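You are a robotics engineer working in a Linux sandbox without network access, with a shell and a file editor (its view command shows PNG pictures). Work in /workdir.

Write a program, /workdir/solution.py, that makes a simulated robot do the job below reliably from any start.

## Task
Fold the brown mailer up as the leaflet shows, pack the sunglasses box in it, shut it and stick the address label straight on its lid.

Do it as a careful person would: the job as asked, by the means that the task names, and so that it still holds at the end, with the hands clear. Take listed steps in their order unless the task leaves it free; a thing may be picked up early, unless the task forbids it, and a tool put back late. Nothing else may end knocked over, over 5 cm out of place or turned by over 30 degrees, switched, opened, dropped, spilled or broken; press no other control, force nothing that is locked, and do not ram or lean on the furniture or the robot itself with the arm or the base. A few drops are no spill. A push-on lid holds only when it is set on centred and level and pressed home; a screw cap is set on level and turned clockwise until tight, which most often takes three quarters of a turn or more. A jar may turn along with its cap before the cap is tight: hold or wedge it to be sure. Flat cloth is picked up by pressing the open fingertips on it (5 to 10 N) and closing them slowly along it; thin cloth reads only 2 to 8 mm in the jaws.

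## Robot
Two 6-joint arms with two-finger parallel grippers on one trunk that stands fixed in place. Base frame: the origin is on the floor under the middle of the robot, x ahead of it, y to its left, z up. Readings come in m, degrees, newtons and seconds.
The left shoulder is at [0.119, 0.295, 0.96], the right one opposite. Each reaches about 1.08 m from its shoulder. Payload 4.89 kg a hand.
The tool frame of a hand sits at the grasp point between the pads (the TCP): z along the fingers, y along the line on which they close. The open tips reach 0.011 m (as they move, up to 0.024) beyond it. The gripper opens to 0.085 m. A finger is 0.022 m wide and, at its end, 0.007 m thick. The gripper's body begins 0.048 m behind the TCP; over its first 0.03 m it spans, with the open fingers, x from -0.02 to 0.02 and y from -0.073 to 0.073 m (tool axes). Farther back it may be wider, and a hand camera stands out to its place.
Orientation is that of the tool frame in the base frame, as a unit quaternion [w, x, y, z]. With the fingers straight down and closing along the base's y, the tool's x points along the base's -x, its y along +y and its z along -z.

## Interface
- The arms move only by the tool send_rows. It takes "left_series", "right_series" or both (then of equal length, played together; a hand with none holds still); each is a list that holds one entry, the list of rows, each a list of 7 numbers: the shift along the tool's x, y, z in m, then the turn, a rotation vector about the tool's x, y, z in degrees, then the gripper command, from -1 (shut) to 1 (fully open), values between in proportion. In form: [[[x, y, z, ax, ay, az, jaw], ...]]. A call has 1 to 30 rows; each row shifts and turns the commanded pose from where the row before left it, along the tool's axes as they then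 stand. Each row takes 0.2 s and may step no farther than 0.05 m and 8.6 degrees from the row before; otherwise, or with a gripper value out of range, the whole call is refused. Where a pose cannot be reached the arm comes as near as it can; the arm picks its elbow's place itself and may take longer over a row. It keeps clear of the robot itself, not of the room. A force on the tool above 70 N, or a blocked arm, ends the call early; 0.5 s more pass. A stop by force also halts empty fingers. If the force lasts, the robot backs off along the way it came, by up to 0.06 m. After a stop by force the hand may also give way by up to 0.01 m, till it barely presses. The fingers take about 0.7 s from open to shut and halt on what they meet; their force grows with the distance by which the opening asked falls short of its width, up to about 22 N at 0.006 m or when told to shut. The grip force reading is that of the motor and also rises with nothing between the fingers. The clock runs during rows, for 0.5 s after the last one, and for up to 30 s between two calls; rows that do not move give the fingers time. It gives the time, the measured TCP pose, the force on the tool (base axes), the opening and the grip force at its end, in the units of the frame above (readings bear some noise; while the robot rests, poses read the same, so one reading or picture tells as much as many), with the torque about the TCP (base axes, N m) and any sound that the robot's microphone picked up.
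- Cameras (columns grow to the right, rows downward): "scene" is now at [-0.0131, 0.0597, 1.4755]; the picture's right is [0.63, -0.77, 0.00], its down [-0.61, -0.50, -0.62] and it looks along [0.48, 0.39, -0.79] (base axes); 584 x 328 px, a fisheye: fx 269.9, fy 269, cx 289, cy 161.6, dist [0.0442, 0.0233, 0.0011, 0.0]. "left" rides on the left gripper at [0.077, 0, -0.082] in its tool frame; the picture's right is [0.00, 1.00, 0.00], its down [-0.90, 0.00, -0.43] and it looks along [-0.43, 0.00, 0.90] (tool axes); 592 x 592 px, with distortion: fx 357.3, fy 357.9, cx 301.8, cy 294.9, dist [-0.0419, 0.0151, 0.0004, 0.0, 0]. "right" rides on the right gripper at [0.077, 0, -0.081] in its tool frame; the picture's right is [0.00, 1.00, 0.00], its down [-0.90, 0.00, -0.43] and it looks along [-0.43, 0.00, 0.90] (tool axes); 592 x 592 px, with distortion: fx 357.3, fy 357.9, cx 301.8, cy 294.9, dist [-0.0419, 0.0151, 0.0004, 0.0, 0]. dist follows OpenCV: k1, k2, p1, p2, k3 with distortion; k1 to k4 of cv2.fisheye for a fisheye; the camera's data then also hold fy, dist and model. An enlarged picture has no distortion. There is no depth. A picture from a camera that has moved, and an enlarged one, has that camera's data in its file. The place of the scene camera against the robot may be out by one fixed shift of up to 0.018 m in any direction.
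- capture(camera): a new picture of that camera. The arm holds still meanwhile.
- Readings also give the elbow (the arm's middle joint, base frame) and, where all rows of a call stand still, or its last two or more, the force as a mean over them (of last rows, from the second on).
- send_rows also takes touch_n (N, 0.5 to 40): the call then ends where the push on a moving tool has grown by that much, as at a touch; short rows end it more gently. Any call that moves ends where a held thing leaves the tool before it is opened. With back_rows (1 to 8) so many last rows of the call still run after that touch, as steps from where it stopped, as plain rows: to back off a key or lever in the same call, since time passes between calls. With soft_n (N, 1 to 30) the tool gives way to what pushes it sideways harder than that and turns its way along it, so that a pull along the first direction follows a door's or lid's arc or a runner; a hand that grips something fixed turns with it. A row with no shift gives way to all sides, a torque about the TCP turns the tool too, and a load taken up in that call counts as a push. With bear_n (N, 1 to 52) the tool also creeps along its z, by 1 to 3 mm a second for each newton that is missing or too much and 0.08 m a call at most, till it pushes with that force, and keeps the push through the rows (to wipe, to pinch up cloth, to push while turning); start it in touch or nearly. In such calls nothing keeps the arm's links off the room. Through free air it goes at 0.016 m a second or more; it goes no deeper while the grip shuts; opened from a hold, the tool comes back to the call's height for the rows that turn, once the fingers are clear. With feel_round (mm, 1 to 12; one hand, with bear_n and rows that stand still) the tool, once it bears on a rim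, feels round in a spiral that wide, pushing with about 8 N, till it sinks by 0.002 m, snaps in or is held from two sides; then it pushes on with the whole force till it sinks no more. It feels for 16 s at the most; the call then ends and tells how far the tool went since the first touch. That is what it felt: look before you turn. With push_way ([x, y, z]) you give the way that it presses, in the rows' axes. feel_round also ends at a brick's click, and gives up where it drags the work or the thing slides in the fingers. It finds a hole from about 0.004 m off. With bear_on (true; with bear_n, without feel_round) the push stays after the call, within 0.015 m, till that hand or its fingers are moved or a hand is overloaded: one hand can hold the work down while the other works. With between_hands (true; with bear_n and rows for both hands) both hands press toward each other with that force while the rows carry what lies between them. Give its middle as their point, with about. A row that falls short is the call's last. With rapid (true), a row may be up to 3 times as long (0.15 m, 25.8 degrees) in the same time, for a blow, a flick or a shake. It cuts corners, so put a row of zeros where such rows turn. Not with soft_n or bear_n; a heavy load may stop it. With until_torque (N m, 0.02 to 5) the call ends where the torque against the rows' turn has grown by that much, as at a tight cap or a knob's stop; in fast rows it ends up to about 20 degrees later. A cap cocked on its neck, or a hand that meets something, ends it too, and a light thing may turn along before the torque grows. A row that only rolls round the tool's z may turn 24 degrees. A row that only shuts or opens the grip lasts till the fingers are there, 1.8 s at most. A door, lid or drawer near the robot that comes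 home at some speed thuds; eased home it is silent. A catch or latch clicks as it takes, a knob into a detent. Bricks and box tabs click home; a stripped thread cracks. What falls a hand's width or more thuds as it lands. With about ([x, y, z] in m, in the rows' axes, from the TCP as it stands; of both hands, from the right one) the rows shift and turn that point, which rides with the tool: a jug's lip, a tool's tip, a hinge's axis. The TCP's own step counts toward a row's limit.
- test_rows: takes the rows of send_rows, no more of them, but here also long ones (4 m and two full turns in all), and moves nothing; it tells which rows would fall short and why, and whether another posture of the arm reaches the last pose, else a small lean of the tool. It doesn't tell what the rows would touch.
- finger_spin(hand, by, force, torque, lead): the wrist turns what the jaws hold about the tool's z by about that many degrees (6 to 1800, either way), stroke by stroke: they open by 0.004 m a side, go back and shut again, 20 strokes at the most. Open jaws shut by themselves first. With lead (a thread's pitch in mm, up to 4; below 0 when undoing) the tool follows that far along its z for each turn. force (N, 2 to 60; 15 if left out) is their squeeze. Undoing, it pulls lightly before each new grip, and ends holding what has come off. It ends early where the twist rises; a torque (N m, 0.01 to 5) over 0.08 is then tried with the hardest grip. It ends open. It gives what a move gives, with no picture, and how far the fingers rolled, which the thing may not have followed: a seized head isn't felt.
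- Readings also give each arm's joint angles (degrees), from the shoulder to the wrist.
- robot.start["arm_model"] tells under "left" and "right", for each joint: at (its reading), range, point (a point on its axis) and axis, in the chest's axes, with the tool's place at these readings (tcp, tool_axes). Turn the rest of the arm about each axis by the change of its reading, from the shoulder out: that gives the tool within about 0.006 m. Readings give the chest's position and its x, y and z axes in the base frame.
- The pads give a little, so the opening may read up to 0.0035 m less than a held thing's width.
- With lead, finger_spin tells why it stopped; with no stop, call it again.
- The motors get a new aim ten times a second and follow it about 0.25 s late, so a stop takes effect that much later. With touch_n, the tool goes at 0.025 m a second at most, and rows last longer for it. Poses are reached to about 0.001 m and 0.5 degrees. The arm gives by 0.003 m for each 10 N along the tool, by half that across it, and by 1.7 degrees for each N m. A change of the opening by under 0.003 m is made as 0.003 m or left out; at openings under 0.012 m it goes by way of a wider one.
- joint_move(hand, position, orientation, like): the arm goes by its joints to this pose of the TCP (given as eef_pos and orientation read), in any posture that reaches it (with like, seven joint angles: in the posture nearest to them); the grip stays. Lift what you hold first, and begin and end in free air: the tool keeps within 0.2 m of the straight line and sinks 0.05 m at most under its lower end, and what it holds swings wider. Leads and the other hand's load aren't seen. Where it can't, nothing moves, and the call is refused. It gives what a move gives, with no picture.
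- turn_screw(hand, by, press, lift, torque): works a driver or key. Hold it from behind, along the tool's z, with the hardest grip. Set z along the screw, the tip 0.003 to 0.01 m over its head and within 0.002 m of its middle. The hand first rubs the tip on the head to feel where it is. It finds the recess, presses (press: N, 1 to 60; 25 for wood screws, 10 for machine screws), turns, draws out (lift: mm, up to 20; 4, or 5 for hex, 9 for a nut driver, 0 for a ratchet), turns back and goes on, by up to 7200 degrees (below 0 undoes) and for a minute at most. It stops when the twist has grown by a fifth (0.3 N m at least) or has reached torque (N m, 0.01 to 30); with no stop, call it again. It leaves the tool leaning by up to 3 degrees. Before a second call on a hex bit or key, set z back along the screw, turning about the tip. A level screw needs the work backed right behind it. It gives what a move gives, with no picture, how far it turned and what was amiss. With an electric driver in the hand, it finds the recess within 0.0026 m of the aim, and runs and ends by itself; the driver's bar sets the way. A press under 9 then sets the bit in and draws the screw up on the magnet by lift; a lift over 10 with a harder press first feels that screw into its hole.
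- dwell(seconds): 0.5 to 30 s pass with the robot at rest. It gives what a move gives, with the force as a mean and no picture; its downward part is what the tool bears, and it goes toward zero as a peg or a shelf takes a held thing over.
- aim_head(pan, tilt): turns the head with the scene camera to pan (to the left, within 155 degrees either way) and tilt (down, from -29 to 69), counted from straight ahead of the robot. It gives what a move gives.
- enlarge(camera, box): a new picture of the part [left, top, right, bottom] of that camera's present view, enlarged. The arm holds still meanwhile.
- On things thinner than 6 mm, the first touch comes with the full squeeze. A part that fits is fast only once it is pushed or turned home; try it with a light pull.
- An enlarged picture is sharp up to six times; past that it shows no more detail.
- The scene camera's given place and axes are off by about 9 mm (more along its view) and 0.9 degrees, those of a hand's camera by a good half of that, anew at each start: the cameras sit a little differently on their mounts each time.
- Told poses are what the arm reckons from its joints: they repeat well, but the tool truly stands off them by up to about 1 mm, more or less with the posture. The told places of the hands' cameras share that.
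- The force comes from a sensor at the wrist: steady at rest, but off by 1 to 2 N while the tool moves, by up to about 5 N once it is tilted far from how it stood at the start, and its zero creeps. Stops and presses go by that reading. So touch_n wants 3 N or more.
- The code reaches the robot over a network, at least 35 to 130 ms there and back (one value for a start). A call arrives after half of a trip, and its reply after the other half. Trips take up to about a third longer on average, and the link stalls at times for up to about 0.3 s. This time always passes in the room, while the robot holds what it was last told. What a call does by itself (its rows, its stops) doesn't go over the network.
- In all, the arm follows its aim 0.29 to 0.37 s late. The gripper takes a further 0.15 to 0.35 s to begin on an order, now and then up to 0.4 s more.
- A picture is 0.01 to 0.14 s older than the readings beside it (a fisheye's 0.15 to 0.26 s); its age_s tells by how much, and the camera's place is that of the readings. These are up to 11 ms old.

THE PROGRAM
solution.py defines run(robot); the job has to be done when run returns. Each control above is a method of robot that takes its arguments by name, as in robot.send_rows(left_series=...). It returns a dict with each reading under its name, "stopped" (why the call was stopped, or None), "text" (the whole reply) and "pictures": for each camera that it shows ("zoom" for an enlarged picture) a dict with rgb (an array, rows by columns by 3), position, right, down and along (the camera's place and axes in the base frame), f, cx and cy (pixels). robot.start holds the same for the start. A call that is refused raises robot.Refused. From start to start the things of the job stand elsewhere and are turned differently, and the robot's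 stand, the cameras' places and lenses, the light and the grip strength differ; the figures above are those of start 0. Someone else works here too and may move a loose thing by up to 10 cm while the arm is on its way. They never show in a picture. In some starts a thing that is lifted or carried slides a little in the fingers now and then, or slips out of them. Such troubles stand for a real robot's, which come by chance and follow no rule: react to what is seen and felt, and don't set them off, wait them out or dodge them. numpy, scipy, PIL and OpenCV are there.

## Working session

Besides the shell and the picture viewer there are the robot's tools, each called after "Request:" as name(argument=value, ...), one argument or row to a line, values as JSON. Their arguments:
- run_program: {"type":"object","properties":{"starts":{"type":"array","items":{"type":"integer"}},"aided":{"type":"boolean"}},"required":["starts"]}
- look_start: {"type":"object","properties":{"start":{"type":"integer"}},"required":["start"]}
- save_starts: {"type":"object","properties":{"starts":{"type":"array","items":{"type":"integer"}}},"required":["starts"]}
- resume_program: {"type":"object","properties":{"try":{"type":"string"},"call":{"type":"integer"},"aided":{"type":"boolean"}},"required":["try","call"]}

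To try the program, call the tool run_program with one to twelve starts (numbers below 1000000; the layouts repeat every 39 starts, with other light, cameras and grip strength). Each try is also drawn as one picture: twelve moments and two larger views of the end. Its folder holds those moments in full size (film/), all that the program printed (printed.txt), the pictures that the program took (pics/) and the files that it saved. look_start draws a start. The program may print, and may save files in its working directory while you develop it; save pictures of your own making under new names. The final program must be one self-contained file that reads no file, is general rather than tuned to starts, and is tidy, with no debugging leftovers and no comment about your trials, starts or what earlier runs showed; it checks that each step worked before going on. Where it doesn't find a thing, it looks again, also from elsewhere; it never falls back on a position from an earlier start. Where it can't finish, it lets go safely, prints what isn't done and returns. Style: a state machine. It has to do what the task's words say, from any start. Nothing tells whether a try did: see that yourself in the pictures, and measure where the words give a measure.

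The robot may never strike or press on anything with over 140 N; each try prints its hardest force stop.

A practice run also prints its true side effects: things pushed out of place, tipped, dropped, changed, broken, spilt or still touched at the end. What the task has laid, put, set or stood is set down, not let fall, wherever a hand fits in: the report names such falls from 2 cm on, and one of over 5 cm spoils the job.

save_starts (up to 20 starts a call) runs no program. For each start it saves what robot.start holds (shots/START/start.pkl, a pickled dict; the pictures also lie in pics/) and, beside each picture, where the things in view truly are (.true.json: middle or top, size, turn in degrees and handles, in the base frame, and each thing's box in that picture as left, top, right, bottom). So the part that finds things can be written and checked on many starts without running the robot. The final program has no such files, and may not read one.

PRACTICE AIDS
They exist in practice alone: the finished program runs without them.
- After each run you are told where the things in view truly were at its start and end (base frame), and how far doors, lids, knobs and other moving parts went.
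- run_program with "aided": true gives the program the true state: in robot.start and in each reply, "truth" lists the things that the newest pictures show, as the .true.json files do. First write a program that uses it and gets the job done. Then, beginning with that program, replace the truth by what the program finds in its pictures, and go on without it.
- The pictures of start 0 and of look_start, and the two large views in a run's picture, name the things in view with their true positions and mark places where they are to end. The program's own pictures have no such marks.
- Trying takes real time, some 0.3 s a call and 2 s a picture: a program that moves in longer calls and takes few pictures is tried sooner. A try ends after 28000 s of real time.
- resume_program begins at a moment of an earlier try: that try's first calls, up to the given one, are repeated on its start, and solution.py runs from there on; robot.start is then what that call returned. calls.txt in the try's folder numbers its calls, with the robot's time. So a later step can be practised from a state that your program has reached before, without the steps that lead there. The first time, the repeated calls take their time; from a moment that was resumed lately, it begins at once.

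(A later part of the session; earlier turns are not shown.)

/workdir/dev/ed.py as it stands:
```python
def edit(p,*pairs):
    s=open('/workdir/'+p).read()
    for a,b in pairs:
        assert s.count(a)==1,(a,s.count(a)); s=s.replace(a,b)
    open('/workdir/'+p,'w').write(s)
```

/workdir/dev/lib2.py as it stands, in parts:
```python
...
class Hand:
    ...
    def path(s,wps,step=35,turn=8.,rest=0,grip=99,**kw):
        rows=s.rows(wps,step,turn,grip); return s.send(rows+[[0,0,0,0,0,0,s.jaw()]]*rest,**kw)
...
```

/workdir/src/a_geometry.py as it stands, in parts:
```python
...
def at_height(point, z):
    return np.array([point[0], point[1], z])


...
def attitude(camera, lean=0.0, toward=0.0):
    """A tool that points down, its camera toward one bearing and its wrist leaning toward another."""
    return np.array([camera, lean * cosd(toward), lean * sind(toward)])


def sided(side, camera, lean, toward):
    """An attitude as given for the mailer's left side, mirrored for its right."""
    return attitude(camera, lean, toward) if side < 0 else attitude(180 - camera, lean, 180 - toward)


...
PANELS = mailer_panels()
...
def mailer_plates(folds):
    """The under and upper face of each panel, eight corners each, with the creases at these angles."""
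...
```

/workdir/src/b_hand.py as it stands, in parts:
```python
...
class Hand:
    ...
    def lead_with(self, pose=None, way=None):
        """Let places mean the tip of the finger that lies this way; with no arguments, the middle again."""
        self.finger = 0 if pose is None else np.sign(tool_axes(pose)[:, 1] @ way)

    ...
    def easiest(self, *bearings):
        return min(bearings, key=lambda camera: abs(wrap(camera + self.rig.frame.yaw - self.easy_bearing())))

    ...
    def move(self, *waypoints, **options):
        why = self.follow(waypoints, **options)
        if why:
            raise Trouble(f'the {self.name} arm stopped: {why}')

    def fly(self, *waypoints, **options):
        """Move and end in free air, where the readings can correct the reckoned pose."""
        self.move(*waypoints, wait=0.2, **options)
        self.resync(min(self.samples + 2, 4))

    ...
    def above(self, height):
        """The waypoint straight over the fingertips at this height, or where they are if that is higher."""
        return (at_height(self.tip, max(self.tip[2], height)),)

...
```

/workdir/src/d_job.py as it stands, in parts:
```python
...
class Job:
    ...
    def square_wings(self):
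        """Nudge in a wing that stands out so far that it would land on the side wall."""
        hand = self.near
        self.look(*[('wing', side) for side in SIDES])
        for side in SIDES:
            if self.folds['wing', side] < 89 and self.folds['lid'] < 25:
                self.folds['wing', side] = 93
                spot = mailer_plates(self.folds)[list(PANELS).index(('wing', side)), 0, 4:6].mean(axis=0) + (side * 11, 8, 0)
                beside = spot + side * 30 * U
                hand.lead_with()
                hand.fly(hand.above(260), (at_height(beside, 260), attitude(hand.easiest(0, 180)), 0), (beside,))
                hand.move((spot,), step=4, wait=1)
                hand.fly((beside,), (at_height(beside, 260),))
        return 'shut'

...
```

```bash
cd /workdir && cat dev/dry2.py; cat dev/build.py; cat dev/hook.py
```

```text
"""offline dry run of src/: python dev/dry2.py [layouts]"""
import sys,os,pickle,numpy as np
sys.path.insert(0,'/workdir/dev'); import card; from dry import body,dbox; from kin import Arm; from layouts import tb,truth
from scipy.spatial.transform import Rotation as Rot
from scipy.spatial.distance import cdist
W='/workdir/'
g={}
for f in ('src/a_geometry.py','src/b_hand.py','src/c_vision.py','src/d_job.py'): exec(compile(open(W+f).read(),f,'exec'),g)
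Frame=g['Frame']; block=g['block']; import cv2
class Eyes:
    def __init__(s,rig): s.rig=rig; s.T={t['name']:Frame(np.array(t['centre'])*1000,t['yaw']) for t in rig.readings['truth'] if 'yaw' in t and 'centre' in t}
    def around(s,*a,**k): return []
    def find_blank(s): return s.T['brown mailer']
    def calibrate(s,v,f): return f
    def bench(s,v,f): return s.rig.robot.T.moved(747,-166)
    def find_box(s,*a): return s.rig.robot.job.box or s.T['sunglasses box']
    def find_feeder(s,*a): return s.T['address label']
    def mailer(s,f,folds,d=(),*a): return f,{**folds,**({k:85 for k in d} if ('wing',1) in d and ('wing',-1) in d else {})}
    def box(s,f): return f
    feeder=box
    def posed(s,name,kind,solids,place,axes,*a,**k): return place,axes
    def shows(s,*a): return 1
class FreeMap(g['FreeMap']):
    def __init__(F,bench,views,known):
        F.bench=bench; T=bench.moved(-747,166); c=np.zeros((200,240),np.uint8)
        for P in (T.out(block((-500,-135,0),(30,420,1))[0,0]),T.out(block((0,290,0),(900,600,1))[0,0])): cv2.fillPoly(c,[F.cell_of(P).astype(np.int32)],1)
        F.cells=c==0
g['Eyes']=Eyes; g['FreeMap']=FreeMap
KEY={'front':'fw','back':'bw','lid':'lid','tuck':'tuck'}
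for s_,k in((-1,'l'),(1,'r')):
    for a,b in(('front ear','fe'),('back ear','be'),('outer','ow'),('top','wt'),('inner','iw'),('wing','wing')): KEY[a,s_]=k+b
SKIP={'lift_back':'all','raise_back':'bw lid tuck Nwing Fwing','raise_front':'fw','fold_ears':'Sbe Sfe Swing','raise_side':'Sow Swt Siw','roll_side':'Sow Swt Siw Sbe Sfe','crease_tuck':'tuck','fold_wing':'Swing','shut':'lid tuck lwing rwing','align':'all','rub_label':'lid'}
class Dry:
    class Refused(Exception): pass
    def __init__(s,n):
        s.start=dict(pickle.load(open(f'{W}shots/{n}/start.pkl','rb'))); o,y=tb[n]; s.T=Frame(o*1000,y); s.start['truth']=list(truth(n).values())
        s.pose={}; s.g={}; s.B={}
        for h in('left','right'):
            w,x,y,z=s.start[h+'_orientation']; s.pose[h]=np.array(s.start[h+'_eef_pos']),Rot.from_quat([x,y,z,w]).as_matrix(); s.g[h]=85; s.B[h]=body(h,*s.pose[h],85)
        s.n=s.t=0; s.out=[]; s.A=None
    def reply(s,stopped=None):
        r=dict(stopped=stopped,text='heard: click, click',time=s.t)
        for h,(p,R) in s.pose.items():
            x,y,z,w=Rot.from_matrix(R).as_quat(); r.update({h+'_eef_pos':p,h+'_orientation':[w,x,y,z],h+'_gripper_width':(53.7 if abs(s.g[h]-51)<.1 and s.state in('pack','pick_box') else max(s.g[h],3))/1000,h+'_ft_force':[0,0,14*any(x.pinning for x in s.job.rig.hands if x.name==h)],h+'_finger_force':5})
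        return r
    def send_rows(s,**kw):
        s.n+=1; worst={}; stop=None; J=s.job
        def note(k,v,lim):
            if v<lim: worst[k]=min(v,worst.get(k,1e9))
        h='left' if 'left_series' in kw else 'right'; rows=kw[h+'_series'][0]; assert len(rows)<=30
        A={KEY[k]:v for k,v in J.folds.items()}; lr=lambda k:'l' if k<0 else 'r'
        skip=SKIP.get(s.state,'').replace('S',lr(J.side)).replace('N','l').replace('F','r').split()
        P=[(n,card.points(n,A)) for n in card.PAN if n not in skip and not(n=='base' or n[1:] in('ow','wt','iw') and abs(A.get(n[0]+'ow',0))<5)]
        cp=np.vstack([p for n,p in P]); cn=sum([[n]*len(p) for n,p in P],[]); M=J.mailer; c,Mr=M.centre,M.axes
        held=J.near.carrying and J.pinch is not None and h==J.near.name
        if held and not s.held: p,R=s.pose[h]; s.held=(R.T@(c-p*1000),R.T@Mr)
        if not held: s.held=None
        z0=None
        for r in rows:
            s.t+=.2; p,R=s.pose[h]; assert np.linalg.norm(r[:3])<=.05 and np.linalg.norm(r[3:6])<=8.6,(s.state,r)
            same=not any(abs(x)>1e-9 for x in r[:6]) and abs((r[6]+1)*42.5-s.g[h])<.01
            p,R=p+R@r[:3],R@Rot.from_rotvec(r[3:6],degrees=True).as_matrix(); s.g[h]=(r[6]+1)*42.5; s.pose[h]=p,R
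            if same: continue
            s.B[h]=X,k,Q=body(h,p,R,s.g[h])
            for nm,lim in(('w1',8),('reach',8),('elbow',3),('shoulder',4),('roll',5),('wrist',15)): note(nm,Q[nm],lim)
            Y=s.B['left' if h=='right' else 'right'][0]
            note('arms',(cdist(X[:,:3],Y[:,:3])-X[:,3:]-Y[:,3]).min(),30)
            note('slab',dbox(np.vstack([X[:k],X[k+14:-3]]),(-200,-520,0),(170,520,800)),40)
            note('self',(cdist(X[:k,:3],X[k:k+26,:3])-X[k:k+26,3]).min(),25)
            T=np.c_[s.T.into(X[:,:3]),X[:,3]]; OB=[('board',(-500,-135,0),(30,200,12),5),('brow',(-400,-80,0),(24,-60,21),5),('grips',(-400,-12,0),(8,12,40),5),('shields',(-400,58,0),(6,88,53),8),('temples',(-200,120,0),(10,190,145),15),('wall',(735,-2000,-700),(900,900,2000),20)]
            for nm,lo,hi,lim in OB+[('table',(-500,-166,-30),(747,420,0),-1)]: note(nm,dbox(T,lo,hi),lim)
            T2=T.copy(); T2[:,1]-=.33*np.clip(T[:,2],0,215); note('leaflet',dbox(T2,(130,290,0),(480,330,215)),15)
            def things(X,pre=''):
                if J.feeder: note(pre+'feeder',dbox(np.c_[J.feeder.into(X[:,:3]),X[:,3]],(-57,-50 if s.state!='peel_label' else -20,0),(57,86,76 if s.state!='peel_label' else 74)),10 if s.state!='peel_label' else 1)
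                if J.box and s.state not in('pack','fetch_box','make_room','pick_box') and J.box.offset(M)[0]>30: note(pre+'teal',dbox(np.c_[J.box.into(X[:,:3]),X[:,3]],(-78,-27,0),(78,27,36)),10)
            things(X)
            if s.state=='pack' and J.near.carrying and h==J.near.name:
                Z=(p*1000+np.array([(x,y,z) for x in np.linspace(-78,78,14) for y in(-27,27) for z in(8,42)])@R.T); note('TEAL/card',cdist(Z,cp@Mr.T+c).min()-1.5,5); note('TEAL/feeder',dbox(np.c_[J.feeder.into(Z),np.zeros(len(Z))],(-57,-50,0),(57,86,76)),10)
            if held:
                c=p*1000+R@s.held[0]; Mr=R@s.held[1]; Pw=np.vstack([card.points(n,A)[::3] for n in card.PAN])@Mr.T+c; Z=np.c_[Pw,np.zeros(len(Pw))]; things(Z,'card-')
                for nm,lo,hi in (('board',(-500,-135,0),(30,200,12)),('leaflet',(130,290,0),(480,330,215))): note('card-'+nm,dbox(np.c_[s.T.into(Pw),Z[:,3]],lo,hi),8)
                note('card-other',(cdist(Pw,Y[:,:3])-Y[:,3]).min(),30)
            if 'all' not in skip and not held:
                Pw=cp@Mr.T+c
                for part,(dd,j) in card.clear((Pw-p*1000)@R,s.g[h]).items():
                    if not(J.pinch is not None and h==J.near.name or s.where().startswith(('take_hold','let_go'))) or cn[j]!='fw': note(part+'/'+cn[j],dd,1 if part in('pad','back') else 5)
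                note('arm/card',(cdist(Pw[::3],X[k:,:3])-X[k:,3]).min(),15)
            if 'touch_n' in kw and s.where().startswith(('shove','hold_down','slide','lift_back','roll')) and r is rows[-3]: stop='force changed by'; break
        s.t+=.6
        if worst: s.out.append((s.where()+h[0],worst))
        return s.reply(stop)
    def where(s):
        f=sys._getframe(1)
        while 'd_job' not in f.f_code.co_filename: f=f.f_back
        return '%s:%d'%(f.f_code.co_name,f.f_lineno)+('<'+s.state[:7] if f.f_code.co_name!=s.state else '')+' '
res={}
for n in map(int,sys.argv[1:] or (2,31,8,4,3,22,35,11,17,27)):
    d=Dry(n); d.held=None; d.job=J=g['Job'](d); d.state='survey'; moves=[]
    tb_,sb=J.turn_blank,J.slide_blank
    J.turn_blank=lambda t,r:(moves.append('%.0f'%t),tb_(t,r)); J.slide_blank=lambda p,r:(moves.append(str(J.bench.into(p)[:2].round())),sb(p,r))
    while d.state!='done':
        if d.state not in g['STAGING'].values(): J.step=d.state
        try: d.state=getattr(J,d.state)()
        except g['Trouble'] as e: print(n,d.state,e); break
    print(n,'calls',d.n,'time %.0f'%d.t,' '.join(moves),'skew',[round(x) for x in J.near.pose])
    for k,w in d.out:
        for a,v in w.items(): e=res.setdefault(k,{}).setdefault(a,{}); e[n]=min(v,e.get(n,1e9))
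for k,w in sorted(res.items(),key=lambda k:int(k[0].split(':')[1].split('<')[0].split()[0])): print(k,'; '.join('%s %.0f(%s)'%(a,min(e.values()),','.join(map(str,sorted(e,key=e.get)[:2]))+'+'*(len(e)>2)) for a,e in w.items()))
"""python dev/build.py final | fake|real [run-folder state-file-prefix] [stop=STATE] [extra=FILE]"""
import sys,glob,base64,re,os
os.chdir('/workdir'); a=[x for x in sys.argv[1:] if '=' not in x]; o=dict(x.split('=') for x in sys.argv[1:] if '=' in x)
eyes=['dev/tbl2.py','dev/fake_eyes.py'] if a[0]=='fake' else ['src/c_vision.py']
src=''.join(open(f).read() for f in ['src/a_geometry.py','src/b_hand.py',*eyes,'src/d_job.py'])
if a[0]!='final':
    if 'extra' in o: src+=open(o['extra']).read()
    names=re.findall(r'    def (\w+)\(self\):',src[src.index('class Job'):]); names=[n for n in dict.fromkeys(names) if f"'{n}'" in src]
    h=open('dev/hook.py').read().replace('RESUME = None','STATES = %r\nRESUME = None'%names)
    if len(a)>1:
        f,=glob.glob(f'runs/{a[1]}*/state_{a[2]}*.pkl'); n,st=re.search(r'state_(\d+)_(\w+)\.pkl',f).groups()
        h=h.replace('RESUME = None','RESUME = %r'%((int(n),o.get('state',st),base64.b64encode(open(f,'rb').read()).decode()),)); print('resume',f.split('/')[1],int(n),st)
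    if 'stop' in o: h=h.replace('STOP_AT = None','STOP_AT = %r'%o['stop'])
    src+=h
open('solution.py','w').write(src); compile(src,'solution.py','exec')


# ======================================================= dev hook (never in the final file)
import sys, io, pickle, base64, traceback, time as _time
RESUME = None
STOP_AT = None
_LOG = open('log.txt', 'w')
def log(*a): print(*a, file=_LOG, flush=True)
_SHORT = {'front wall':'fw','back wall':'bw','lid':'lid','tuck flap':'tuck'}
for _n in ('left', 'right'):
    for _a, _b in (('front ear','fe'),('back ear','be'),('outer wall','ow'),('wall top','wt'),('inner wall','iw'),('lid wing','wing')): _SHORT[_n+' '+_a] = _n[0]+_b
def _f(v): return '[' + ' '.join('%.0f' % x for x in v) + ']'
class Proxy:
    def __init__(s, robot, n=0):
        s.robot, s.n, s.start, s.Refused = robot, n, robot.start, robot.Refused
        s.truth, s.said, s.shots, s.looks, s.job = {}, {}, [], [], None
        s.keep(robot.start); s.moved = robot.start
    def keep(s, r):
        for t in r.get('truth', []): s.truth[t['name']] = dict(t, call=s.n)
    def news(s):
        out = []; B = s.job.bench if s.job and s.job.bench else Frame((0, 0), 0)
        for n, t in s.truth.items():
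            k = {'brown mailer':'M','sunglasses box':'B','address label':'L'}.get(n)
            if k: v = _f([*B.into(np.array(t['centre'])*1000), wrap(t['yaw']-B.yaw)])
            elif n.startswith('brown mailer ') and 'now' in t: k, v = _SHORT.get(n[13:], n), '%.0f' % t['now']
            else: continue
            if s.said.get(k, '0') != v: out.append(k+'='+v); s.said[k] = v
        return ' '.join(out)
    def __getattr__(s, name):
        def call(**kw):
            r = getattr(s.robot, name)(**kw); s.n += 1; s.keep(r); s.last = r
            if 'left_eef_pos' in r: s.moved = r
            if name in ('capture', 'enlarge'):
                s.shots.append(dict(call=s.n, camera=kw['camera'], zoom=name == 'enlarge', box=kw.get('box'), readings={k: v for k, v in s.moved.items() if k not in ('pictures', 'truth', 'text', 'arm_model')}))
            return r
        return call
def _where():
    f = sys._getframe(2); out = []
    while f:
        if isinstance(f.f_locals.get('self'), Job) and '<' not in f.f_code.co_name: out.append('%s:%d' % (f.f_code.co_name, f.f_lineno))
        f = f.f_back
    return '<'.join([o for o in out if not o.startswith('method')][:2])
_play = Hand.play
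def _logged_play(self, aims, **options):
    why = _play(self, aims, **options); P = self.rig.robot; r = self.rig.readings
    heard = re.findall(r'heard: .*', r['text'])
    log(P.n, 't%.0f' % r['time'], _where(), self.name[0], len(aims), 'tip', _f(self.tip), 'F', _f(self.force), 'w%.1f' % self.width, (re.sub(r'\(\w+ hand\): the force on the tool changed by as much.*', 'touch', why) if why and why != 'out of reach' else r['text'][:500].replace('\n', ' ') if why else '')[:500], *heard, *['PIN%s%s' % (_f(h.tip), _f(h.force)) for h in self.rig.hands if h is not self and h.pinning], P.news())
    return why
Hand.play = _logged_play
def _plain(x):
    if isinstance(x, Frame): return ('frame', tuple(x.centre[:2]), x.yaw)
    if isinstance(x, Hand): return x.name
    if isinstance(x, dict): return dict(x)
    if isinstance(x, (tuple, list)): return [_plain(y) for y in x]
    return x if isinstance(x, (int, float, str, np.ndarray, np.floating, bool)) else None
def _watch(name):
    real = getattr(Eyes, name)
    def method(self, *a, **k):
        P = self.rig.robot; t0 = _time.process_time(); out = real(self, *a, **k); J = P.job
        P.looks.append(dict(kind=name, where=_where(), args=_plain(a), out=_plain(out), shots=P.shots, truth=dict(P.truth), call=P.n, mailer=_plain(J.mailer), folds=dict(J.folds), bench=_plain(J.bench), box=_plain(J.box), feeder=_plain(J.feeder))); P.shots = []
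        B = J.bench or Frame((0, 0), 0); F = out[0] if isinstance(out, tuple) else out; txt = ''
        if isinstance(F, Frame):
            txt = _f([*B.into(F.centre)[:2], wrap(F.yaw-B.yaw)])
            t = P.truth.get({'mailer':'brown mailer','calibrate':'brown mailer','find_blank':'brown mailer','box':'sunglasses box','find_box':'sunglasses box','feeder':'address label','find_feeder':'address label'}.get(name))
            if t: txt += ' err %.1f %.1f %.1f' % (*Frame(np.array(t['centre'])*1000, t['yaw']).into(F.centre)[:2], wrap(F.yaw-t['yaw'], 180))
            if name == 'mailer': txt += ' ' + ' '.join('%s%.0f' % (k if isinstance(k, str) else 'lr'[k[1] > 0]+'-'+k[0].replace(' ', ''), v) for k, v in out[1].items() if abs(v-a[1].get(k, 0)) > 1.5)
        else: txt = str(out)[:100]
        log(P.n, 'SEE', name, txt, 'cpu%.1f' % (_time.process_time()-t0), '|', P.news())
        with open('looks.pkl', 'wb') as f: pickle.dump(P.looks, f)
        return out
    setattr(Eyes, name, method)
for _n in ('find_blank', 'calibrate', 'bench', 'find_box', 'find_feeder', 'mailer', 'box', 'feeder', 'posed', 'shows'):
    if hasattr(Eyes, _n): _watch(_n)
def _args(name):
    real = getattr(Job, name)
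    def method(self, *a):
        log('PLAN', name, _f(self.bench.into(a[0])) if name == 'slide_blank' else _f(np.atleast_1d(a[0]))); return real(self, *a)
    setattr(Job, name, method)
for _n in ('slide_blank', 'turn_blank', 'shove_box'): _args(_n)
class _Save(pickle.Pickler):
    def persistent_id(s, o):
        if isinstance(o, Proxy): return 'robot'
        if isinstance(o, type) and globals().get(o.__name__) is o and o.__module__ == Job.__module__: return o.__name__
        if isinstance(o, dict) and 'left_eef_pos' in o: return 'readings'
        if isinstance(o, np.ndarray) and o.size > 200000: return 'big'
def _state(name):
    real = getattr(Job, name)
    def method(self):
        P = self.rig.robot
        if sys._getframe(1).f_code.co_name in ('run', 'work'):
            with open('state_%03d_%s.pkl' % (P.n, name), 'wb') as f: _Save(f).dump(self)
            log('=====', name, P.n); print(P.n, name, end='; ')
            if name == STOP_AT: raise SystemExit
        try: return real(self)
        except Trouble as e: log('TROUBLE', name, e); print('TROUBLE', e); raise
    setattr(Job, name, method)
for _n in STATES: _state(_n)
_run = run
def run(robot):
    global FIRST_STATE
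    P = Proxy(robot, RESUME[0] if RESUME else 0); init = Job.__init__
    def start(self, robot):
        if RESUME:
            class Load(pickle.Unpickler):
                def persistent_load(s, k): return {'robot': P, 'readings': P.start, 'big': None}.get(k, globals().get(k))
            try: init(self, robot)
            except Exception: pass
            self.__dict__.update(Load(io.BytesIO(base64.b64decode(RESUME[2]))).load().__dict__)
        else: init(self, robot)
        P.job = self
    Job.__init__ = start
    if RESUME: FIRST_STATE = RESUME[1]
    try: _run(P)
    except SystemExit: pass
    except Exception: log(traceback.format_exc()); print(traceback.format_exc()[-400:])
    finally: Job.__init__ = init
```

```bash
cd /workdir && cat src/c_vision.py
```

```text
# ---------------------------------------------------------------- pictures

# Colours are (lightness, warmth, greenness) in logarithms, counted from the colour of the card.
GREY = np.array([0.04, -0.47, -0.04])
COLOUR_TESTS = {
    'brown': lambda light, warm, green: [(warm + 0.28) / 0.1],
    'blue': lambda light, warm, green: [(-0.62 - warm) / 0.08, (0.07 - green) / 0.05, (light + 0.9) / 0.15],
    'teal': lambda light, warm, green: [(green - 0.06) / 0.06, (-0.6 - warm) / 0.1],
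    'pale': lambda light, warm, green: [(warm + 0.6) / 0.1, (-0.22 - warm) / 0.1, (light + 0.45) / 0.2],
    'dark': lambda light, warm, green: [(-0.65 - light) / 0.15, (0.08 - green) / 0.05],
}
BALL = np.array([way / length(way) for way in np.indices((3, 3, 3)).reshape(3, -1).T - 1 if way.any()])


class Camera:
    """A lens at a place.  Its error is a shift and a turn in its own axes."""

    def __init__(self, name, picture, error):
        self.name, self.error = name, error
        self.position = np.array(picture['position']) * 1000
        self.axes = np.array([picture['right'], picture['down'], picture['along']]).T
        self.focal = np.array([picture['f'], picture.get('fy', picture['f'])])
        self.middle = np.array([picture['cx'], picture['cy']])
        self.size = np.array(picture['rgb'].shape[1::-1])
        self.fisheye = picture.get('model') == 'fisheye'
        self.bulge = picture.get('dist', (0, 0))[:2]

    def local(self, points):
        seen = (points - self.position) @ self.axes
        return seen - self.error[:3] - np.cross(np.radians(self.error[3:]), seen)

    def pixels(self, local):
        flat = local[..., :2] / np.maximum(local[..., 2:], 1)
        if any(self.bulge):
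            radius = np.linalg.norm(flat, axis=-1, keepdims=True) + 1e-9
            angle = np.arctan(radius) if self.fisheye else radius
            square = np.minimum(angle, 1.5) ** 2
            flat = flat * angle / radius * (1 + self.bulge[0] * square + self.bulge[1] * square ** 2)
        return np.clip(flat * self.focal + self.middle - 0.5, -5000, 5000)

    def fill(self, canvas, local):
        """Paint what a convex solid covers."""
        ahead = local[local[:, 2] > 15]
        if len(ahead) > 2:
            cv2.fillConvexPoly(canvas, cv2.convexHull(np.round(self.pixels(ahead)).astype(np.int32)), 1)


class View(Camera):
    """A picture, together with the parts of it that the arms may hide."""

    def __init__(self, name, picture, error, tint, rods):
        super().__init__(name, picture, error)
        red, green, blue = np.log(cv2.GaussianBlur(picture['rgb'].astype(np.float32), (0, 0), 1) + 6).transpose(2, 0, 1)
        self.colour = np.dstack([(red + green + blue) / 3, red - blue, green - (red + blue) / 2])
        self.tint, self.maps = tint, {}
        self.hidden = np.zeros(red.shape, np.uint8)
        for one, other, radius in rods:
            joints = np.linspace(one, other, 5)
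            for piece in zip(joints, joints[1:]):
                self.fill(self.hidden, self.local(np.concatenate([end + BALL * radius for end in piece])))

    def evidence(self, kind):
        """For each pixel: 1 where it has this colour, -1 where it has not, 0 where there is no telling."""
        if kind not in self.maps:
            colour = (self.colour - self.tint).astype(np.float32).transpose(2, 0, 1)
            match = np.clip(np.min(COLOUR_TESTS[kind](*colour), axis=0), -1, 1)
            unclear = self.hidden > 0
            if kind in ('brown', 'teal'):
                unclear = (unclear | (colour[0] < -0.75)) & (match < 0)
            self.maps[kind] = np.where(unclear, np.float32(0), match)
        return self.maps[kind]

    def colours(self, local):
        """The colours at those of the points that nothing hides."""
        pixels = self.pixels(local)
        column, row = pixels[((pixels > 0) & (pixels < self.size)).all(axis=1)].astype(int).T
        return self.colour[row, column][self.hidden[row, column] == 0]

    def read(self, kind, local):
        column, row = np.moveaxis(self.pixels(local), -1, 0)
        return map_coordinates(self.evidence(kind), [row, column], order=1)

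    def contrast(self, kind, points, normals, depth):
        """The evidence a little inside and a little outside of an outline."""
        return self.read(kind, points - normals * depth), self.read(kind, points + normals * depth)

    def edges(self, kind, points, normals, reach):
        """How far along each normal the thing ends, and how plainly."""
        step, window = reach / 8, 4
        steps = np.arange(-8 - window, 8 + window) + 0.5
        outside = np.maximum(-self.read(kind, points[:, None] + normals[:, None] * steps[:, None] * step), 0)
        sums = np.cumsum(np.pad(outside, ((0, 0), (1, 0))), axis=1)
        before, after = sums[:, window:-window] - sums[:, :-2 * window], sums[:, 2 * window:] - sums[:, window:-window]
        places = np.arange(-8, 9)
        rows, best = np.arange(len(points)), np.argmax(after - before - 0.08 * abs(places), axis=1)
        before, after = before[rows, best], after[rows, best]
        found = (places[best] + np.clip(window - after - before, -1, 1)) * step
        inside = np.max([self.read(kind, points + normals * (found - depth)[:, None]) for depth in (2.5, 5)], axis=0)
        return found, np.clip(2 * (after - before) / window - 0.8, 0, 1) * np.clip(inside, 0, 1)

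    def cover(self, kind, solids):
        """The evidence summed over all that the solids cover, in square mm at the first one's distance."""
        canvas, local = np.zeros_like(self.hidden), self.local(solids)
        for solid in local:
            self.fill(canvas, solid.reshape(-1, 3))
        return self.evidence(kind)[canvas > 0].sum() * (local[0, ..., 2].mean() / self.focal[0]) ** 2


def outline(solids, spacing, room):
    """Points on the outline of convex prisms, as a camera at the origin sees them with this much room outside.

    Gives a function that makes the points from the prisms' corners, and the outward normals.
    """
    count = solids.shape[2]
    ring = np.arange(count)
    first, second = np.r_[ring, ring + count, ring], np.r_[np.roll(ring, 1), np.roll(ring, 1) + count, ring + count]
    corners = solids.reshape(len(solids), -1, 3)
    normals = np.cross(corners[:, first], corners[:, second])
    sizes = np.linalg.norm(normals, axis=-1)
    normals /= sizes[..., None] + 1e-9
    heights = normals @ corners.transpose(0, 2, 1)
    below, above = heights.max(axis=-1) < 1e-3, heights.min(axis=-1) > -1e-3
    rim = (below | above) & (sizes > 1e-3)
    normals[above] *= -1
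    solid, edge = np.nonzero(rim)
    distance = np.linalg.norm(corners[solid, first[edge]] + corners[solid, second[edge]], axis=-1) / 2
    numbers = np.round(sizes[rim] / distance / spacing).astype(int)
    part = np.concatenate([(np.arange(number) + 0.5) / max(number, 1) for number in numbers])[:, None]
    solid, edge = np.repeat(solid, numbers), np.repeat(edge, numbers)

    def place(prisms):
        ends = prisms.reshape(corners.shape)
        return ends[solid, first[edge]] * (1 - part) + ends[solid, second[edge]] * part

    outward, covered = normals[solid, edge], np.zeros(len(part), bool)
    for depth in (2.5, room / 2, room):
        beyond = normals @ (place(solids) + outward * depth).T
        covered |= (np.where(rim[..., None], beyond, -1).max(axis=1) < 1).any(axis=0)
    solid, edge, part = solid[~covered], edge[~covered], part[~covered]
    return place, outward[~covered]


def search(parts, views, frame, span, turns, step=8):
    """The frame within a span, at one of these turns, in which a thing's outline shows best."""
    offsets = np.arange(-span, span + 1, step)
    shifts = np.array([(x, y, 0) for x in offsets for y in offsets], float)

    def scores(outlines, shifts, most):
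        total = np.zeros(len(shifts))
        for view, kind, points, normals in outlines:
            chosen = np.unique(np.linspace(0, len(points) - 1, most).astype(int))
            moved = points[chosen] + (shifts @ view.axes)[:, None]
            total += np.subtract(*view.contrast(kind, moved, normals[chosen], step)).mean(axis=1)
        return total

    options = []
    for turn in turns:
        outlines = []
        for view in views:
            for kind, solids in parts.items():
                local = view.local(frame.moved(turn=turn).out(solids))
                place, normals = outline(local, 10, 2 * step)
                outlines += [(view, kind, place(local), normals)] * (len(normals) > 0)
        likely = shifts[np.argsort(-scores(outlines, shifts, 14))[:60]]
        total = scores(outlines, likely, 100)
        options.append((total.max(), turn, *likely[total.argmax()]))
    _, turn, *shift = max(options)
    return Frame(frame.centre + shift, frame.yaw + turn)


def support(kind, solids, views):
    """The share of a thing's outline, where it can be seen, that the pictures bear out."""
    agreeing, visible = 0, 10
    for view in views:
        local = view.local(solids)
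        place, normals = outline(local, 5, 8)
        points = place(local)
        inside, outside = view.contrast(kind, points, normals, 3 + points[:, 2:] / view.focal[0])
        agreeing += np.sum((inside > 0) & (outside < 0))
        visible += np.sum((inside != 0) & (outside != 0))
    return agreeing / visible


class FreeMap:
    """Where the table top is bare, or the floor lies below."""

    cell, origin = 4.0, np.array([-900, -280, 0])

    def __init__(self, bench, views, known):
        self.bench = bench
        row, column = np.indices((200, 240))
        points = self.origin + np.dstack([column, row, 0 * row]) * self.cell
        bare = np.max([view.read('blue', view.local(bench.out(points))) for view in views], axis=0) > 0.5
        cells = (bare | (points[..., 1] < 12)).astype(np.uint8)
        for corners in known:
            cv2.fillPoly(cells, [self.cell_of(corners).astype(np.int32)], 1)
        self.cells = cv2.morphologyEx(cells, cv2.MORPH_CLOSE, np.ones((5, 5), np.uint8)) > 0

    def cell_of(self, points):
        return (self.bench.into(points) - self.origin)[..., :2] / self.cell

    def room(self, *polygons):
        """For each cell, its distance from all that stands on the table and from these polygons; below zero inside."""
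        taken = (~self.cells).astype(np.uint8)
        for corners in polygons:
            cv2.fillPoly(taken, [self.cell_of(corners).astype(np.int32)], 1)
        return (distance_transform_edt(1 - taken) - distance_transform_edt(taken)) * self.cell


# ---------------------------------------------------------------- finding things

CAMERAS = ('left', 'right', 'scene')
MOUNTING = np.diag([3, 3, 6, 0.3, 0.3, 0.3] * 2 + [10, 10, 14, 0.7, 0.7, 0.7]) ** 2
WOBBLE = np.diag([0.6, 0.6, 0.6, 0.06, 0.06, 0.06] * 3) ** 2
REACHES = (24, 16, 10, 6, 4, 4)
PLAIN = 0.85
PASSABLE = 0.55
BOX_PARTS = {'teal': BOX}
FEEDER_PARTS = {'pale': LABEL + UP * LABEL_CREASE[2], 'dark': FEEDER}
Fit = namedtuple('Fit', 'values share camera_change camera_doubt')


class Eyes:
    """The three cameras.  Things are found by fitting their outlines to the colour edges in all pictures at once."""

    def __init__(self, rig):
        self.rig = rig
        self.errors, self.doubt = np.zeros((3, 6)), MOUNTING
        self.tints = {name: np.zeros(3) for name in CAMERAS}
        self.cameras = {name: Camera(name, rig.readings['pictures'][name], error) for name, error in zip(CAMERAS, self.errors)}
        self.mounts = {}
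        for hand in rig.hands:
            (position, axes), camera = hand.measured(), self.cameras[hand.name]
            self.mounts[hand.name] = hand, (camera.position - position) @ axes, axes.T @ camera.axes

    # -- taking pictures

    def view(self, name, picture):
        rods = [rod for hand in self.rig.hands for rod in hand.shape(own_camera=hand.name == name)]
        return View(name, picture, self.cameras[name].error, self.tints[name], rods)

    def around(self, solids, margin=110, names=CAMERAS):
        """Enlarged pictures of some solids and their surroundings, from each camera that faces them."""
        points, views = solids.reshape(-1, 3), []
        for name in names:
            camera = self.cameras[name]
            if name in self.mounts:
                hand, place, turn = self.mounts[name]
                position, axes = hand.measured()
                camera.position, camera.axes = position + axes @ place, axes @ turn
            local = camera.local(points)
            pixels = camera.pixels(local)
            if np.mean(((pixels > 0) & (pixels < camera.size)).all(axis=1)) > 0.1:
                pixels = camera.pixels(np.concatenate([local + way * margin for way in (U, -U, V, -V)]))
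                box = np.clip([pixels.min(axis=0), pixels.max(axis=0)], 0, camera.size)
                reply = self.rig.robot.enlarge(camera=name, box=[int(side) for side in box.ravel()])
                views.append(self.view(name, reply['pictures']['zoom']))
        return views

    def face(self, place):
        """Turn the head toward a place and take a picture."""
        way = place - self.cameras['scene'].position
        tilt = np.degrees(np.arctan2(-way[2], length(way[:2])))
        self.rig.robot.aim_head(pan=float(bearing(way)), tilt=float(np.clip(tilt, 0, 65)))
        picture = self.rig.robot.capture(camera='scene')['pictures']['scene']
        self.cameras['scene'] = Camera('scene', picture, self.cameras['scene'].error)
        return self.view('scene', picture)

    # -- fitting

    def fit(self, kind, shape, spreads, views, reaches=REACHES, first_errors=None):
        """The values, near zero by their spreads, for which the solids of shape(values) fit the pictures.

        The cameras' errors are fitted along with them, and so is a margin that blur adds to every outline.
        """
        count, known = len(spreads), self.errors.copy()
        prior = block_diag(np.diag(np.array(spreads, float) ** -2), np.linalg.inv(self.doubt + WOBBLE), 2)
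        if first_errors is not None:
            self.errors[:] = first_errors
        state = np.r_[np.zeros(count), (self.errors - known).ravel(), 0]
        for reach in reaches:
            solids = shape(state[:count])
            slopes = [(shape(state[:count] + nudge) - solids) * 10 for nudge in np.eye(count) / 10]
            rows, offsets, weights = [np.zeros((0, len(state)))], [[]], [[]]
            for view in views:
                local = view.local(solids)
                place, normals = outline(local, 5, reach)
                points, first = place(local), count + 6 * CAMERAS.index(view.name)
                found, plainness = view.edges(kind, points, normals, reach)
                row = np.zeros((len(points), len(state)))
                row[:, :count] = np.transpose([np.sum(place(slope) @ view.axes * normals, axis=1) for slope in slopes])
                row[:, first:first + 6] = np.c_[-normals, np.radians(np.cross(normals, points))]
                row[:, -1] = grain = points[:, 2] / view.focal[0]
                rows.append(row)
                offsets.append(found - state[-1] * grain)
                weights.append(plainness / 2 / (1 + grain ** 2))
            rows, offsets, weights = (np.concatenate(lot) for lot in (rows, offsets, weights))
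            change, tolerance = np.zeros(len(state)), reach * 2
            for _ in range(5):
                weighted = rows.T * weights / (1 + ((offsets - rows @ change) / tolerance) ** 2) ** 2
                information = weighted @ rows + prior
                change = np.linalg.solve(information, weighted @ offsets - prior @ state)
                tolerance = max(tolerance / 2, reach / 3)
            state += change
            self.errors[:] = known + state[count:-1].reshape(3, 6)
        share = support(kind, shape(state[:count]), views)
        self.errors[:] = known
        return Fit(state[:count], share, state[count:-1], np.linalg.inv(information)[count:-1, count:-1])

    def learn(self, fit):
        """Keep that part of the cameras' fitted errors which lies in their mounts."""
        gain = self.doubt @ np.linalg.inv(self.doubt + WOBBLE)
        self.errors += (gain @ fit.camera_change).reshape(3, 6)
        self.doubt = self.doubt + gain @ (fit.camera_doubt - self.doubt - WOBBLE) @ gain.T

    def locate(self, parts, frame, views, spreads=(), turn=30):
        """Fit a thing where it is expected and, unless it shows plainly there, also where it may have been put.

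        parts(bends) gives its solids by their colour; the first colour is fitted.
        """
        unbent = parts(np.zeros(len(spreads)))
        kind = next(iter(unbent))

        def settle(start):
            fit = self.fit(kind, lambda v: start.moved(*v[:3]).out(parts(v[3:])[kind]), (20, 20, 8, *spreads), views)
            return start.moved(*fit.values[:3]), fit

        frame_here, here = settle(frame)
        if here.share < PLAIN:
            frame_there, there = settle(search(unbent, views, frame, 120, range(-turn, turn + 1, 6)))
            if there.share > here.share + 0.05:
                return frame_there, there
        return frame_here, here

    def rigid(self, name, parts, frame, views=None, turn=30):
        views = views or self.around(frame.out(np.concatenate(list(parts.values()))))
        frame, fit = self.locate(lambda bends: parts, frame, views, turn=turn)
        if fit.share < PASSABLE:
            raise Lost(f'the {name} is not to be seen')
        return frame

    # -- the first survey

    def find_blank(self):
        """Find the flat blank with the head's camera, turning the head until it shows."""
        for aside in (0, 450, -450):
            view = self.face(np.array([650, aside, TABLE_HEIGHT]))
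            self.tints['scene'][:] = np.median(view.colour[(view.colour[..., 0] > 4) & (view.hidden == 0)], axis=0) - GREY
            frame = search({'brown': BLANK}, [view], Frame((650, 0), 0), 600, range(0, 360, 6), step=12)
            frame, fit = self.locate(lambda bends: {'brown': BLANK}, frame, [view], turn=0)
            if fit.share > PASSABLE:
                self.face(frame.centre)
                return frame
        raise Lost('the mailer is not to be seen')

    def calibrate(self, views, frame):
        """Learn each camera's tint and error from pictures of the flat blank; the first camera leads."""
        self.errors[:], self.doubt = 0, MOUNTING
        guess, middle = np.zeros((3, 6)), np.array([(u, v, CARD) for u in range(-50, 51, 10) for v in range(-40, 181, 10)])
        for name in dict.fromkeys(view.name for view in views):
            own = [view for view in views if view.name == name]
            colours = np.concatenate([view.colours(view.local(frame.out(middle))) for view in own])
            if len(colours) < 50:
                raise Lost(f'the {name} camera does not see the mailer')
            self.tints[name][:] = np.median(colours, axis=0)
            seeming = search({'brown': BLANK}, own, frame, 96, range(-9, 10, 3))
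            frame = seeming if name == views[0].name else frame
            guess[CAMERAS.index(name), :3] = (frame.centre - seeming.centre) @ own[0].axes
        fit = self.fit('brown', lambda v: frame.moved(*v).out(BLANK), (20, 20, 8), views, (24,) + REACHES, guess)
        self.learn(fit)
        frame = frame.moved(*fit.values)
        if min(support('brown', frame.out(BLANK), [view]) for view in views if view.name != 'scene') < PASSABLE:
            raise Lost('the pictures of the mailer do not agree')
        return frame

    def bench(self, views, blank):
        """The frame at the table's front right corner: where the blue of its top ends in two straight lines."""
        def votes(points):
            return sum(view.read('blue', view.local(points)) for view in views)

        u, v = np.mgrid[-700:701:7, -700:701:7]
        points = blank.out(np.dstack([u, v, 0 * u]))
        blue = votes(points) > 1.5
        _, patches = cv2.connectedComponents((blue | (np.hypot(u, v - 60) < 200)).astype(np.uint8))
        points, options = points[blue & (patches == patches[100, 100])], []
        if len(points) < 500:
            raise Lost('the table top is not to be seen')
        for turn in np.arange(-60, 60, 0.5):
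            frame = Frame(blank.centre, bearing(blank.centre) - 90 + turn)
            x, y, _ = frame.into(points).T
            right, front = np.percentile(x, 99.7), np.percentile(y, 0.3)
            options.append((np.sum(x > right - 20) + np.sum(y < front + 20), frame.moved(right, front)))
        guess = max(options, key=lambda option: option[0])[1]
        bench = guess.moved(*self.fit('blue', lambda values: guess.moved(*values).out(TABLE), (20, 20, 8), views).values)
        for edge, inward in ((np.linspace(0 * U, -650 * U), V), (np.linspace(0 * V, 500 * V), -U)):
            if np.mean((votes(bench.out(edge + inward * 12)) > 0.5) & (votes(bench.out(edge - inward * 45)) < -0.5)) < 0.15:
                raise Lost('the edges of the table do not show')
        return bench

    def find_box(self, views, bench):
        return self.box(search(BOX_PARTS, views, bench.moved(-350, 150), 400, range(0, 180, 10), step=10), views)

    def find_feeder(self, views, bench):
        return self.feeder(search(FEEDER_PARTS, views, bench.moved(-350, 200), 360, range(0, 360, 12), step=7), views)

    # -- later looks

    def box(self, frame, views=None):
        return self.rigid('sunglasses box', BOX_PARTS, frame, views, turn=60)

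    def feeder(self, frame, views=None):
        return self.rigid('label', FEEDER_PARTS, frame, views)

    def mailer(self, frame, folds, doubtful=(), names=CAMERAS):
        """The mailer's frame, and its creases with the doubtful ones measured over their whole range."""
        views = self.around(frame.out(mailer_plates(folds)), names=names)
        locked = [side for side in SIDES if folds['inner', side] > 80]
        spreads = [0.3 if name[1] in locked and name[0] != 'wing' else 5 if abs(folds[name]) > 5 else 2.5 for name in CREASES]

        def settle(frame, angles):
            def bent(bends):
                return {name: angles[name] + bend for name, bend in zip(CREASES, bends)}

            frame, fit = self.locate(lambda bends: {'brown': mailer_plates(bent(bends))}, frame, views, spreads)
            return frame, bent(fit.values[3:]), fit

        frame, angles, fit = settle(frame, folds)
        if fit.share < PLAIN and not locked and 'back' not in doubtful:
            doubtful = ('back', *doubtful)
        for name in doubtful:
            def merit(angle):
                solids = frame.out(mailer_plates({**angles, name: angle}))
                return sum(view.cover('brown', solids) for view in views)

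            angle = max(range(-60 if 'ear' in name[0] else 0, {'back': 130, 'front': 82}.get(name, 97), 6), key=merit)
            if abs(angle - angles[name]) > 10 and merit(angle) > merit(angles[name]) + 500:
                other = settle(frame, {**angles, name: angle})
                if other[2].share > fit.share - 0.02:
                    frame, angles, fit = other
        if fit.share < PASSABLE:
            raise Lost('the mailer is not to be seen')
        if fit.share > PLAIN:
            self.learn(fit)
        return frame, {**folds, **{name: angles[name] for name in doubtful}}

    def posed(self, name, kind, solids, place, axes, spreads, sideways=(0,), names=CAMERAS):
        """Where a thing off the table is, given where it should be: its place and its axes in the base frame."""
        def pose(values):
            return place + axes @ values[:3], axes @ turned(values[3:])

        def shape(values):
            origin, turn = pose(values)
            return origin + solids @ turn.T

        views, options = self.around(shape(np.zeros(6)), 50, names), []
        for start in (np.r_[shift, np.zeros(5)] for shift in sideways):
            fit = self.fit(kind, lambda values: shape(start + values), spreads, views, REACHES[1:])
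            options.append((fit.share, start + fit.values))
        share, values = max(options, key=lambda option: option[0])
        if share < PASSABLE:
            raise Lost(f'the {name} is not where it should be')
        return pose(values)

    def shows(self, kind, points):
        """The greatest share of these points that has a colour in any one picture."""
        return max((np.mean(view.read(kind, view.local(points)) > 0) for view in self.around(points, 30)), default=0)
```

```bash
cd /workdir && python - <<'E'
import sys; sys.path.insert(0,'dev')
from ed import edit
edit('src/d_job.py',("""                spot = mailer_plates(self.folds)[list(PANELS).index(('wing', side)), 0, 4:6].mean(axis=0) + (side * 11, 8, 0)
                beside = spot + side * 30 * U
                hand.lead_with()
                hand.fly(hand.above(260), (at_height(beside, 260), attitude(hand.easiest(0, 180)), 0), (beside,))
                hand.move((spot,), step=4, wait=1)
                hand.fly((beside,), (at_height(beside, 260),))
""","""                wing_tip = mailer_plates(self.folds)[list(PANELS).index(('wing', side)), 0, 4:6].mean(axis=0)
                spot = wing_tip + (side * 10, 8, -5)
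                beside, before = spot + side * 30 * U, ((side * 125, -90, 160),)
                hand.lead_with()
                hand.fly(hand.above(160), (*before, sided(side, 180, 28, 180), 0), (beside,))
                hand.move((spot,), step=4, wait=1)
                hand.fly((beside,), before, ((0, -120, 200), attitude(270)))
"""))
E
time python dev/dry2.py 31 2 4 22 17 11 2>&1 | grep -v "^\(survey\|align\)" | grep -i "calls\|square\|shut\|Error\|Trace"
```

```text
31 calls 250 time 714 [-471.   39.] -10 [-464.   35.] skew [205, 0, 0]
2 calls 244 time 696 -4 [-464.   35.] skew [201, 0, 0]
4 calls 250 time 712 -12 [-464.   35.] skew [195, 0, 0]
22 calls 275 time 777 [-408.   82.] -30 [-405.   91.] -35 [-446.   68.] -35 [-464.   35.] skew [177, 0, 0]
17 calls 279 time 781 [-405.   46.] -15 [-421.   57.] -24 [-476.   46.] -24 [-464.   35.] skew [181, 0, 0]
11 calls 249 time 713 [-464.   35.] [-464.   35.] skew [174, 0, 0]
hold_down:221<shut l pad/low -2(2,4+)
hold_down:221<shut r pad/row -2(17,22+)
square_wings:779 r wall 5(31,2)
square_wings:780 r pad/lwing 0(4,2+); pad/rwing 0(4,2+)
square_wings:780 l pad/lwing 0(22,17+); pad/rwing 0(22,11+)
square_wings:781 r wall 5(31,2)
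shut:804 l reach 4(11)
shut:810 r pad/fw -2(31,4+)
shut:810 l pad/fw -2(17,11+)
real	0m48.703s
user	0m48.482s
sys	0m0.397s
```

```bash
cd /workdir && sed -i 's/(\*before, sided(side, 180, 28, 180), 0)/(*before, sided(side, 180, 24, 205), 0)/' src/d_job.py && python dev/dry2.py 31 2 8 22 17 11 2>&1 | grep -i "square\|shut\|Error\|Trace"
```

```text
hold_down:221<shut l pad/low -2(8,2+)
hold_down:221<shut r pad/row -2(17,22+)
square_wings:779 r wall 11(8,31)
square_wings:780 r pad/lwing -0(8,2+); pad/rwing -0(2,8+)
square_wings:780 l pad/lwing -0(22,17+); pad/rwing -0(22,11+)
square_wings:781 r wall 11(8,31)
shut:804 l reach 4(11)
shut:810 r pad/fw -2(2,31+)
shut:810 l pad/fw -2(11,17+)
```

```bash
cd /workdir && sed -i 's/(\*before, sided(side, 180, 24, 205), 0)/(*before, sided(side, 180, 24, 220), 0)/; s/spot + side \* 30 \* U, ((side \* 125, -90, 160),)/spot + side * 26 * U, ((side * 115, -70, 160),)/' src/d_job.py && python dev/dry2.py 31 8 17 2>&1 | grep -i "square\|shut\|Error\|Trace"; python dev/build.py real 054_start109 352_shut state=square_wings stop=peel_label
```

```text
hold_down:221<shut l pad/low -2(8,31)
hold_down:221<shut r pad/row -2(17)
square_wings:780 r pad/lwing -1(8,31); pad/rwing -1(8,31)
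square_wings:780 l pad/lwing -1(17); pad/rwing -1(17)
shut:810 r pad/fw -2(8,31)
shut:810 l pad/fw -2(17)
resume 054_start109 352 shut
```

Request:
resume_program(
  try="054_start109",
  call=352,
  aided=true,
)

```text
start 109: the program ran to its end; ended at 705 s after 29 calls; force stops 0; side effects: none; picture: runs/056_start109/film.png
truly, at the start (base frame, m): brown mailer middle [0.618, -0.133, 0.741], turned -80.0 degrees; sunglasses box middle [0.541, -0.483, 0.758], turned -125.0 degrees; brown mailer inside top [0.622, -0.132, 0.743], turned -80.0 degrees; address label middle [0.751, -0.465, 0.815], turned -97.0 degrees; brown mailer left outer wall middle [0.595, -0.005, 0.741], turned to -0.0 degrees (shut 90.0, open 0.0); brown mailer left wall top middle [0.589, 0.03, 0.741], turned to 0.0 degrees (shut 90.0, open 0.0); brown mailer left front ear middle [0.509, -0.029, 0.741], turned to -0.0 degrees (shut 90.0, open 0.0); brown mailer left inner wall middle [0.584, 0.063, 0.741], turned to 0.0 degrees (shut 90.0, open 0.0); ear grip middle [0.613, 0.143, 0.764], turned -90.0 degrees; brown mailer left back ear middle [0.685, 0.002, 0.741], turned to 0.0 degrees (shut 90.0, open 0.0); brow pad middle [0.543, 0.143, 0.754], turned -90.0 degrees; brown mailer front wall middle [0.529, -0.148, 0.741], turned to 0.0 degrees (shut 90.0, open 0.0); side shield middle [0.687, 0.143, 0.772], turned -90.0 degrees; left sport temple middle [0.766, 0.149, 0.816], turned -90.0 degrees; brown mailer back wall middle [0.707, -0.117, 0.741], turned to -0.0 degrees (shut 90.0, open 0.0); brown mailer right front ear middle [0.551, -0.267, 0.741], turned to -0.0 degrees (shut 90.0, open 0.0)
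truly, at the end (base frame, m): brown mailer middle [0.612, -0.158, 0.741], turned -64.0 degrees; sunglasses box middle [0.62, -0.153, 0.761], turned -64.0 degrees; address label middle [0.751, -0.465, 0.815], turned -97.0 degrees; brown mailer lid middle [0.612, -0.158, 0.802], turned to 91.1 degrees (shut 90.0, open 0.0); brown mailer front wall middle [0.558, -0.185, 0.773], turned to 89.2 degrees (shut 90.0, open 0.0); brown mailer tuck flap middle [0.561, -0.183, 0.772], turned to 88.5 degrees (shut 90.0, open 0.0); brown mailer right wall top middle [0.654, -0.244, 0.805], turned to 86.6 degrees (shut 90.0, open 0.0); brown mailer left wall top middle [0.57, -0.073, 0.805], turned to 82.4 degrees (shut 90.0, open 0.0); brown mailer right lid wing middle [0.65, -0.235, 0.779], turned to 93.7 degrees (shut 90.0, open 0.0); brown mailer left lid wing middle [0.575, -0.081, 0.779], turned to 92.2 degrees (shut 90.0, open 0.0); brown mailer right front ear middle [0.624, -0.259, 0.772], turned to 89.5 degrees (shut 90.0, open 0.0); brown mailer left front ear middle [0.54, -0.088, 0.772], turned to 89.7 degrees (shut 90.0, open 0.0); brown mailer left inner wall middle [0.572, -0.076, 0.774], turned to 96.9 degrees (shut 90.0, open 0.0); brown mailer right inner wall middle [0.652, -0.241, 0.774], turned to 92.7 degrees (shut 90.0, open 0.0); brown mailer back wall middle [0.664, -0.133, 0.773], turned to 91.2 degrees (shut 90.0, open 0.0); brown mailer right outer wall middle [0.655, -0.247, 0.773], turned to 89.6 degrees (shut 90.0, open 0.0)
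truly, parts that move: brown mailer left outer wall turns from 90 (shut) to 0 (open) degrees: -0 at the start, -0 to 90.4 on the way, 89.6 at the end; brown mailer left wall top turns from 90 (shut) to 0 (open) degrees: 0 at the start, 0 to 82.4 on the way, 82.4 at the end; brown mailer left front ear turns from 90 (shut) to 0 (open) degrees: -0 at the start, -0 to 90 on the way, 89.7 at the end; brown mailer left inner wall turns from 90 (shut) to 0 (open) degrees: 0 at the start, 0 to 96.9 on the way, 96.9 at the end; brown mailer left back ear turns from 90 (shut) to 0 (open) degrees: 0 at the start, 0 to 0 on the way, 0 at the end; brown mailer front wall turns from 90 (shut) to 0 (open) degrees: 0 at the start, 0 to 90.4 on the way, 89.2 at the end; brown mailer back wall turns from 90 (shut) to 0 (open) degrees: -0 at the start, -0 to 91.2 on the way, 91.2 at the end; brown mailer right front ear turns from 90 (shut) to 0 (open) degrees: -0 at the start, -0 to 89.5 on the way, 89.5 at the end
352 square_wings; 358 shut; 381 peel_label;
```

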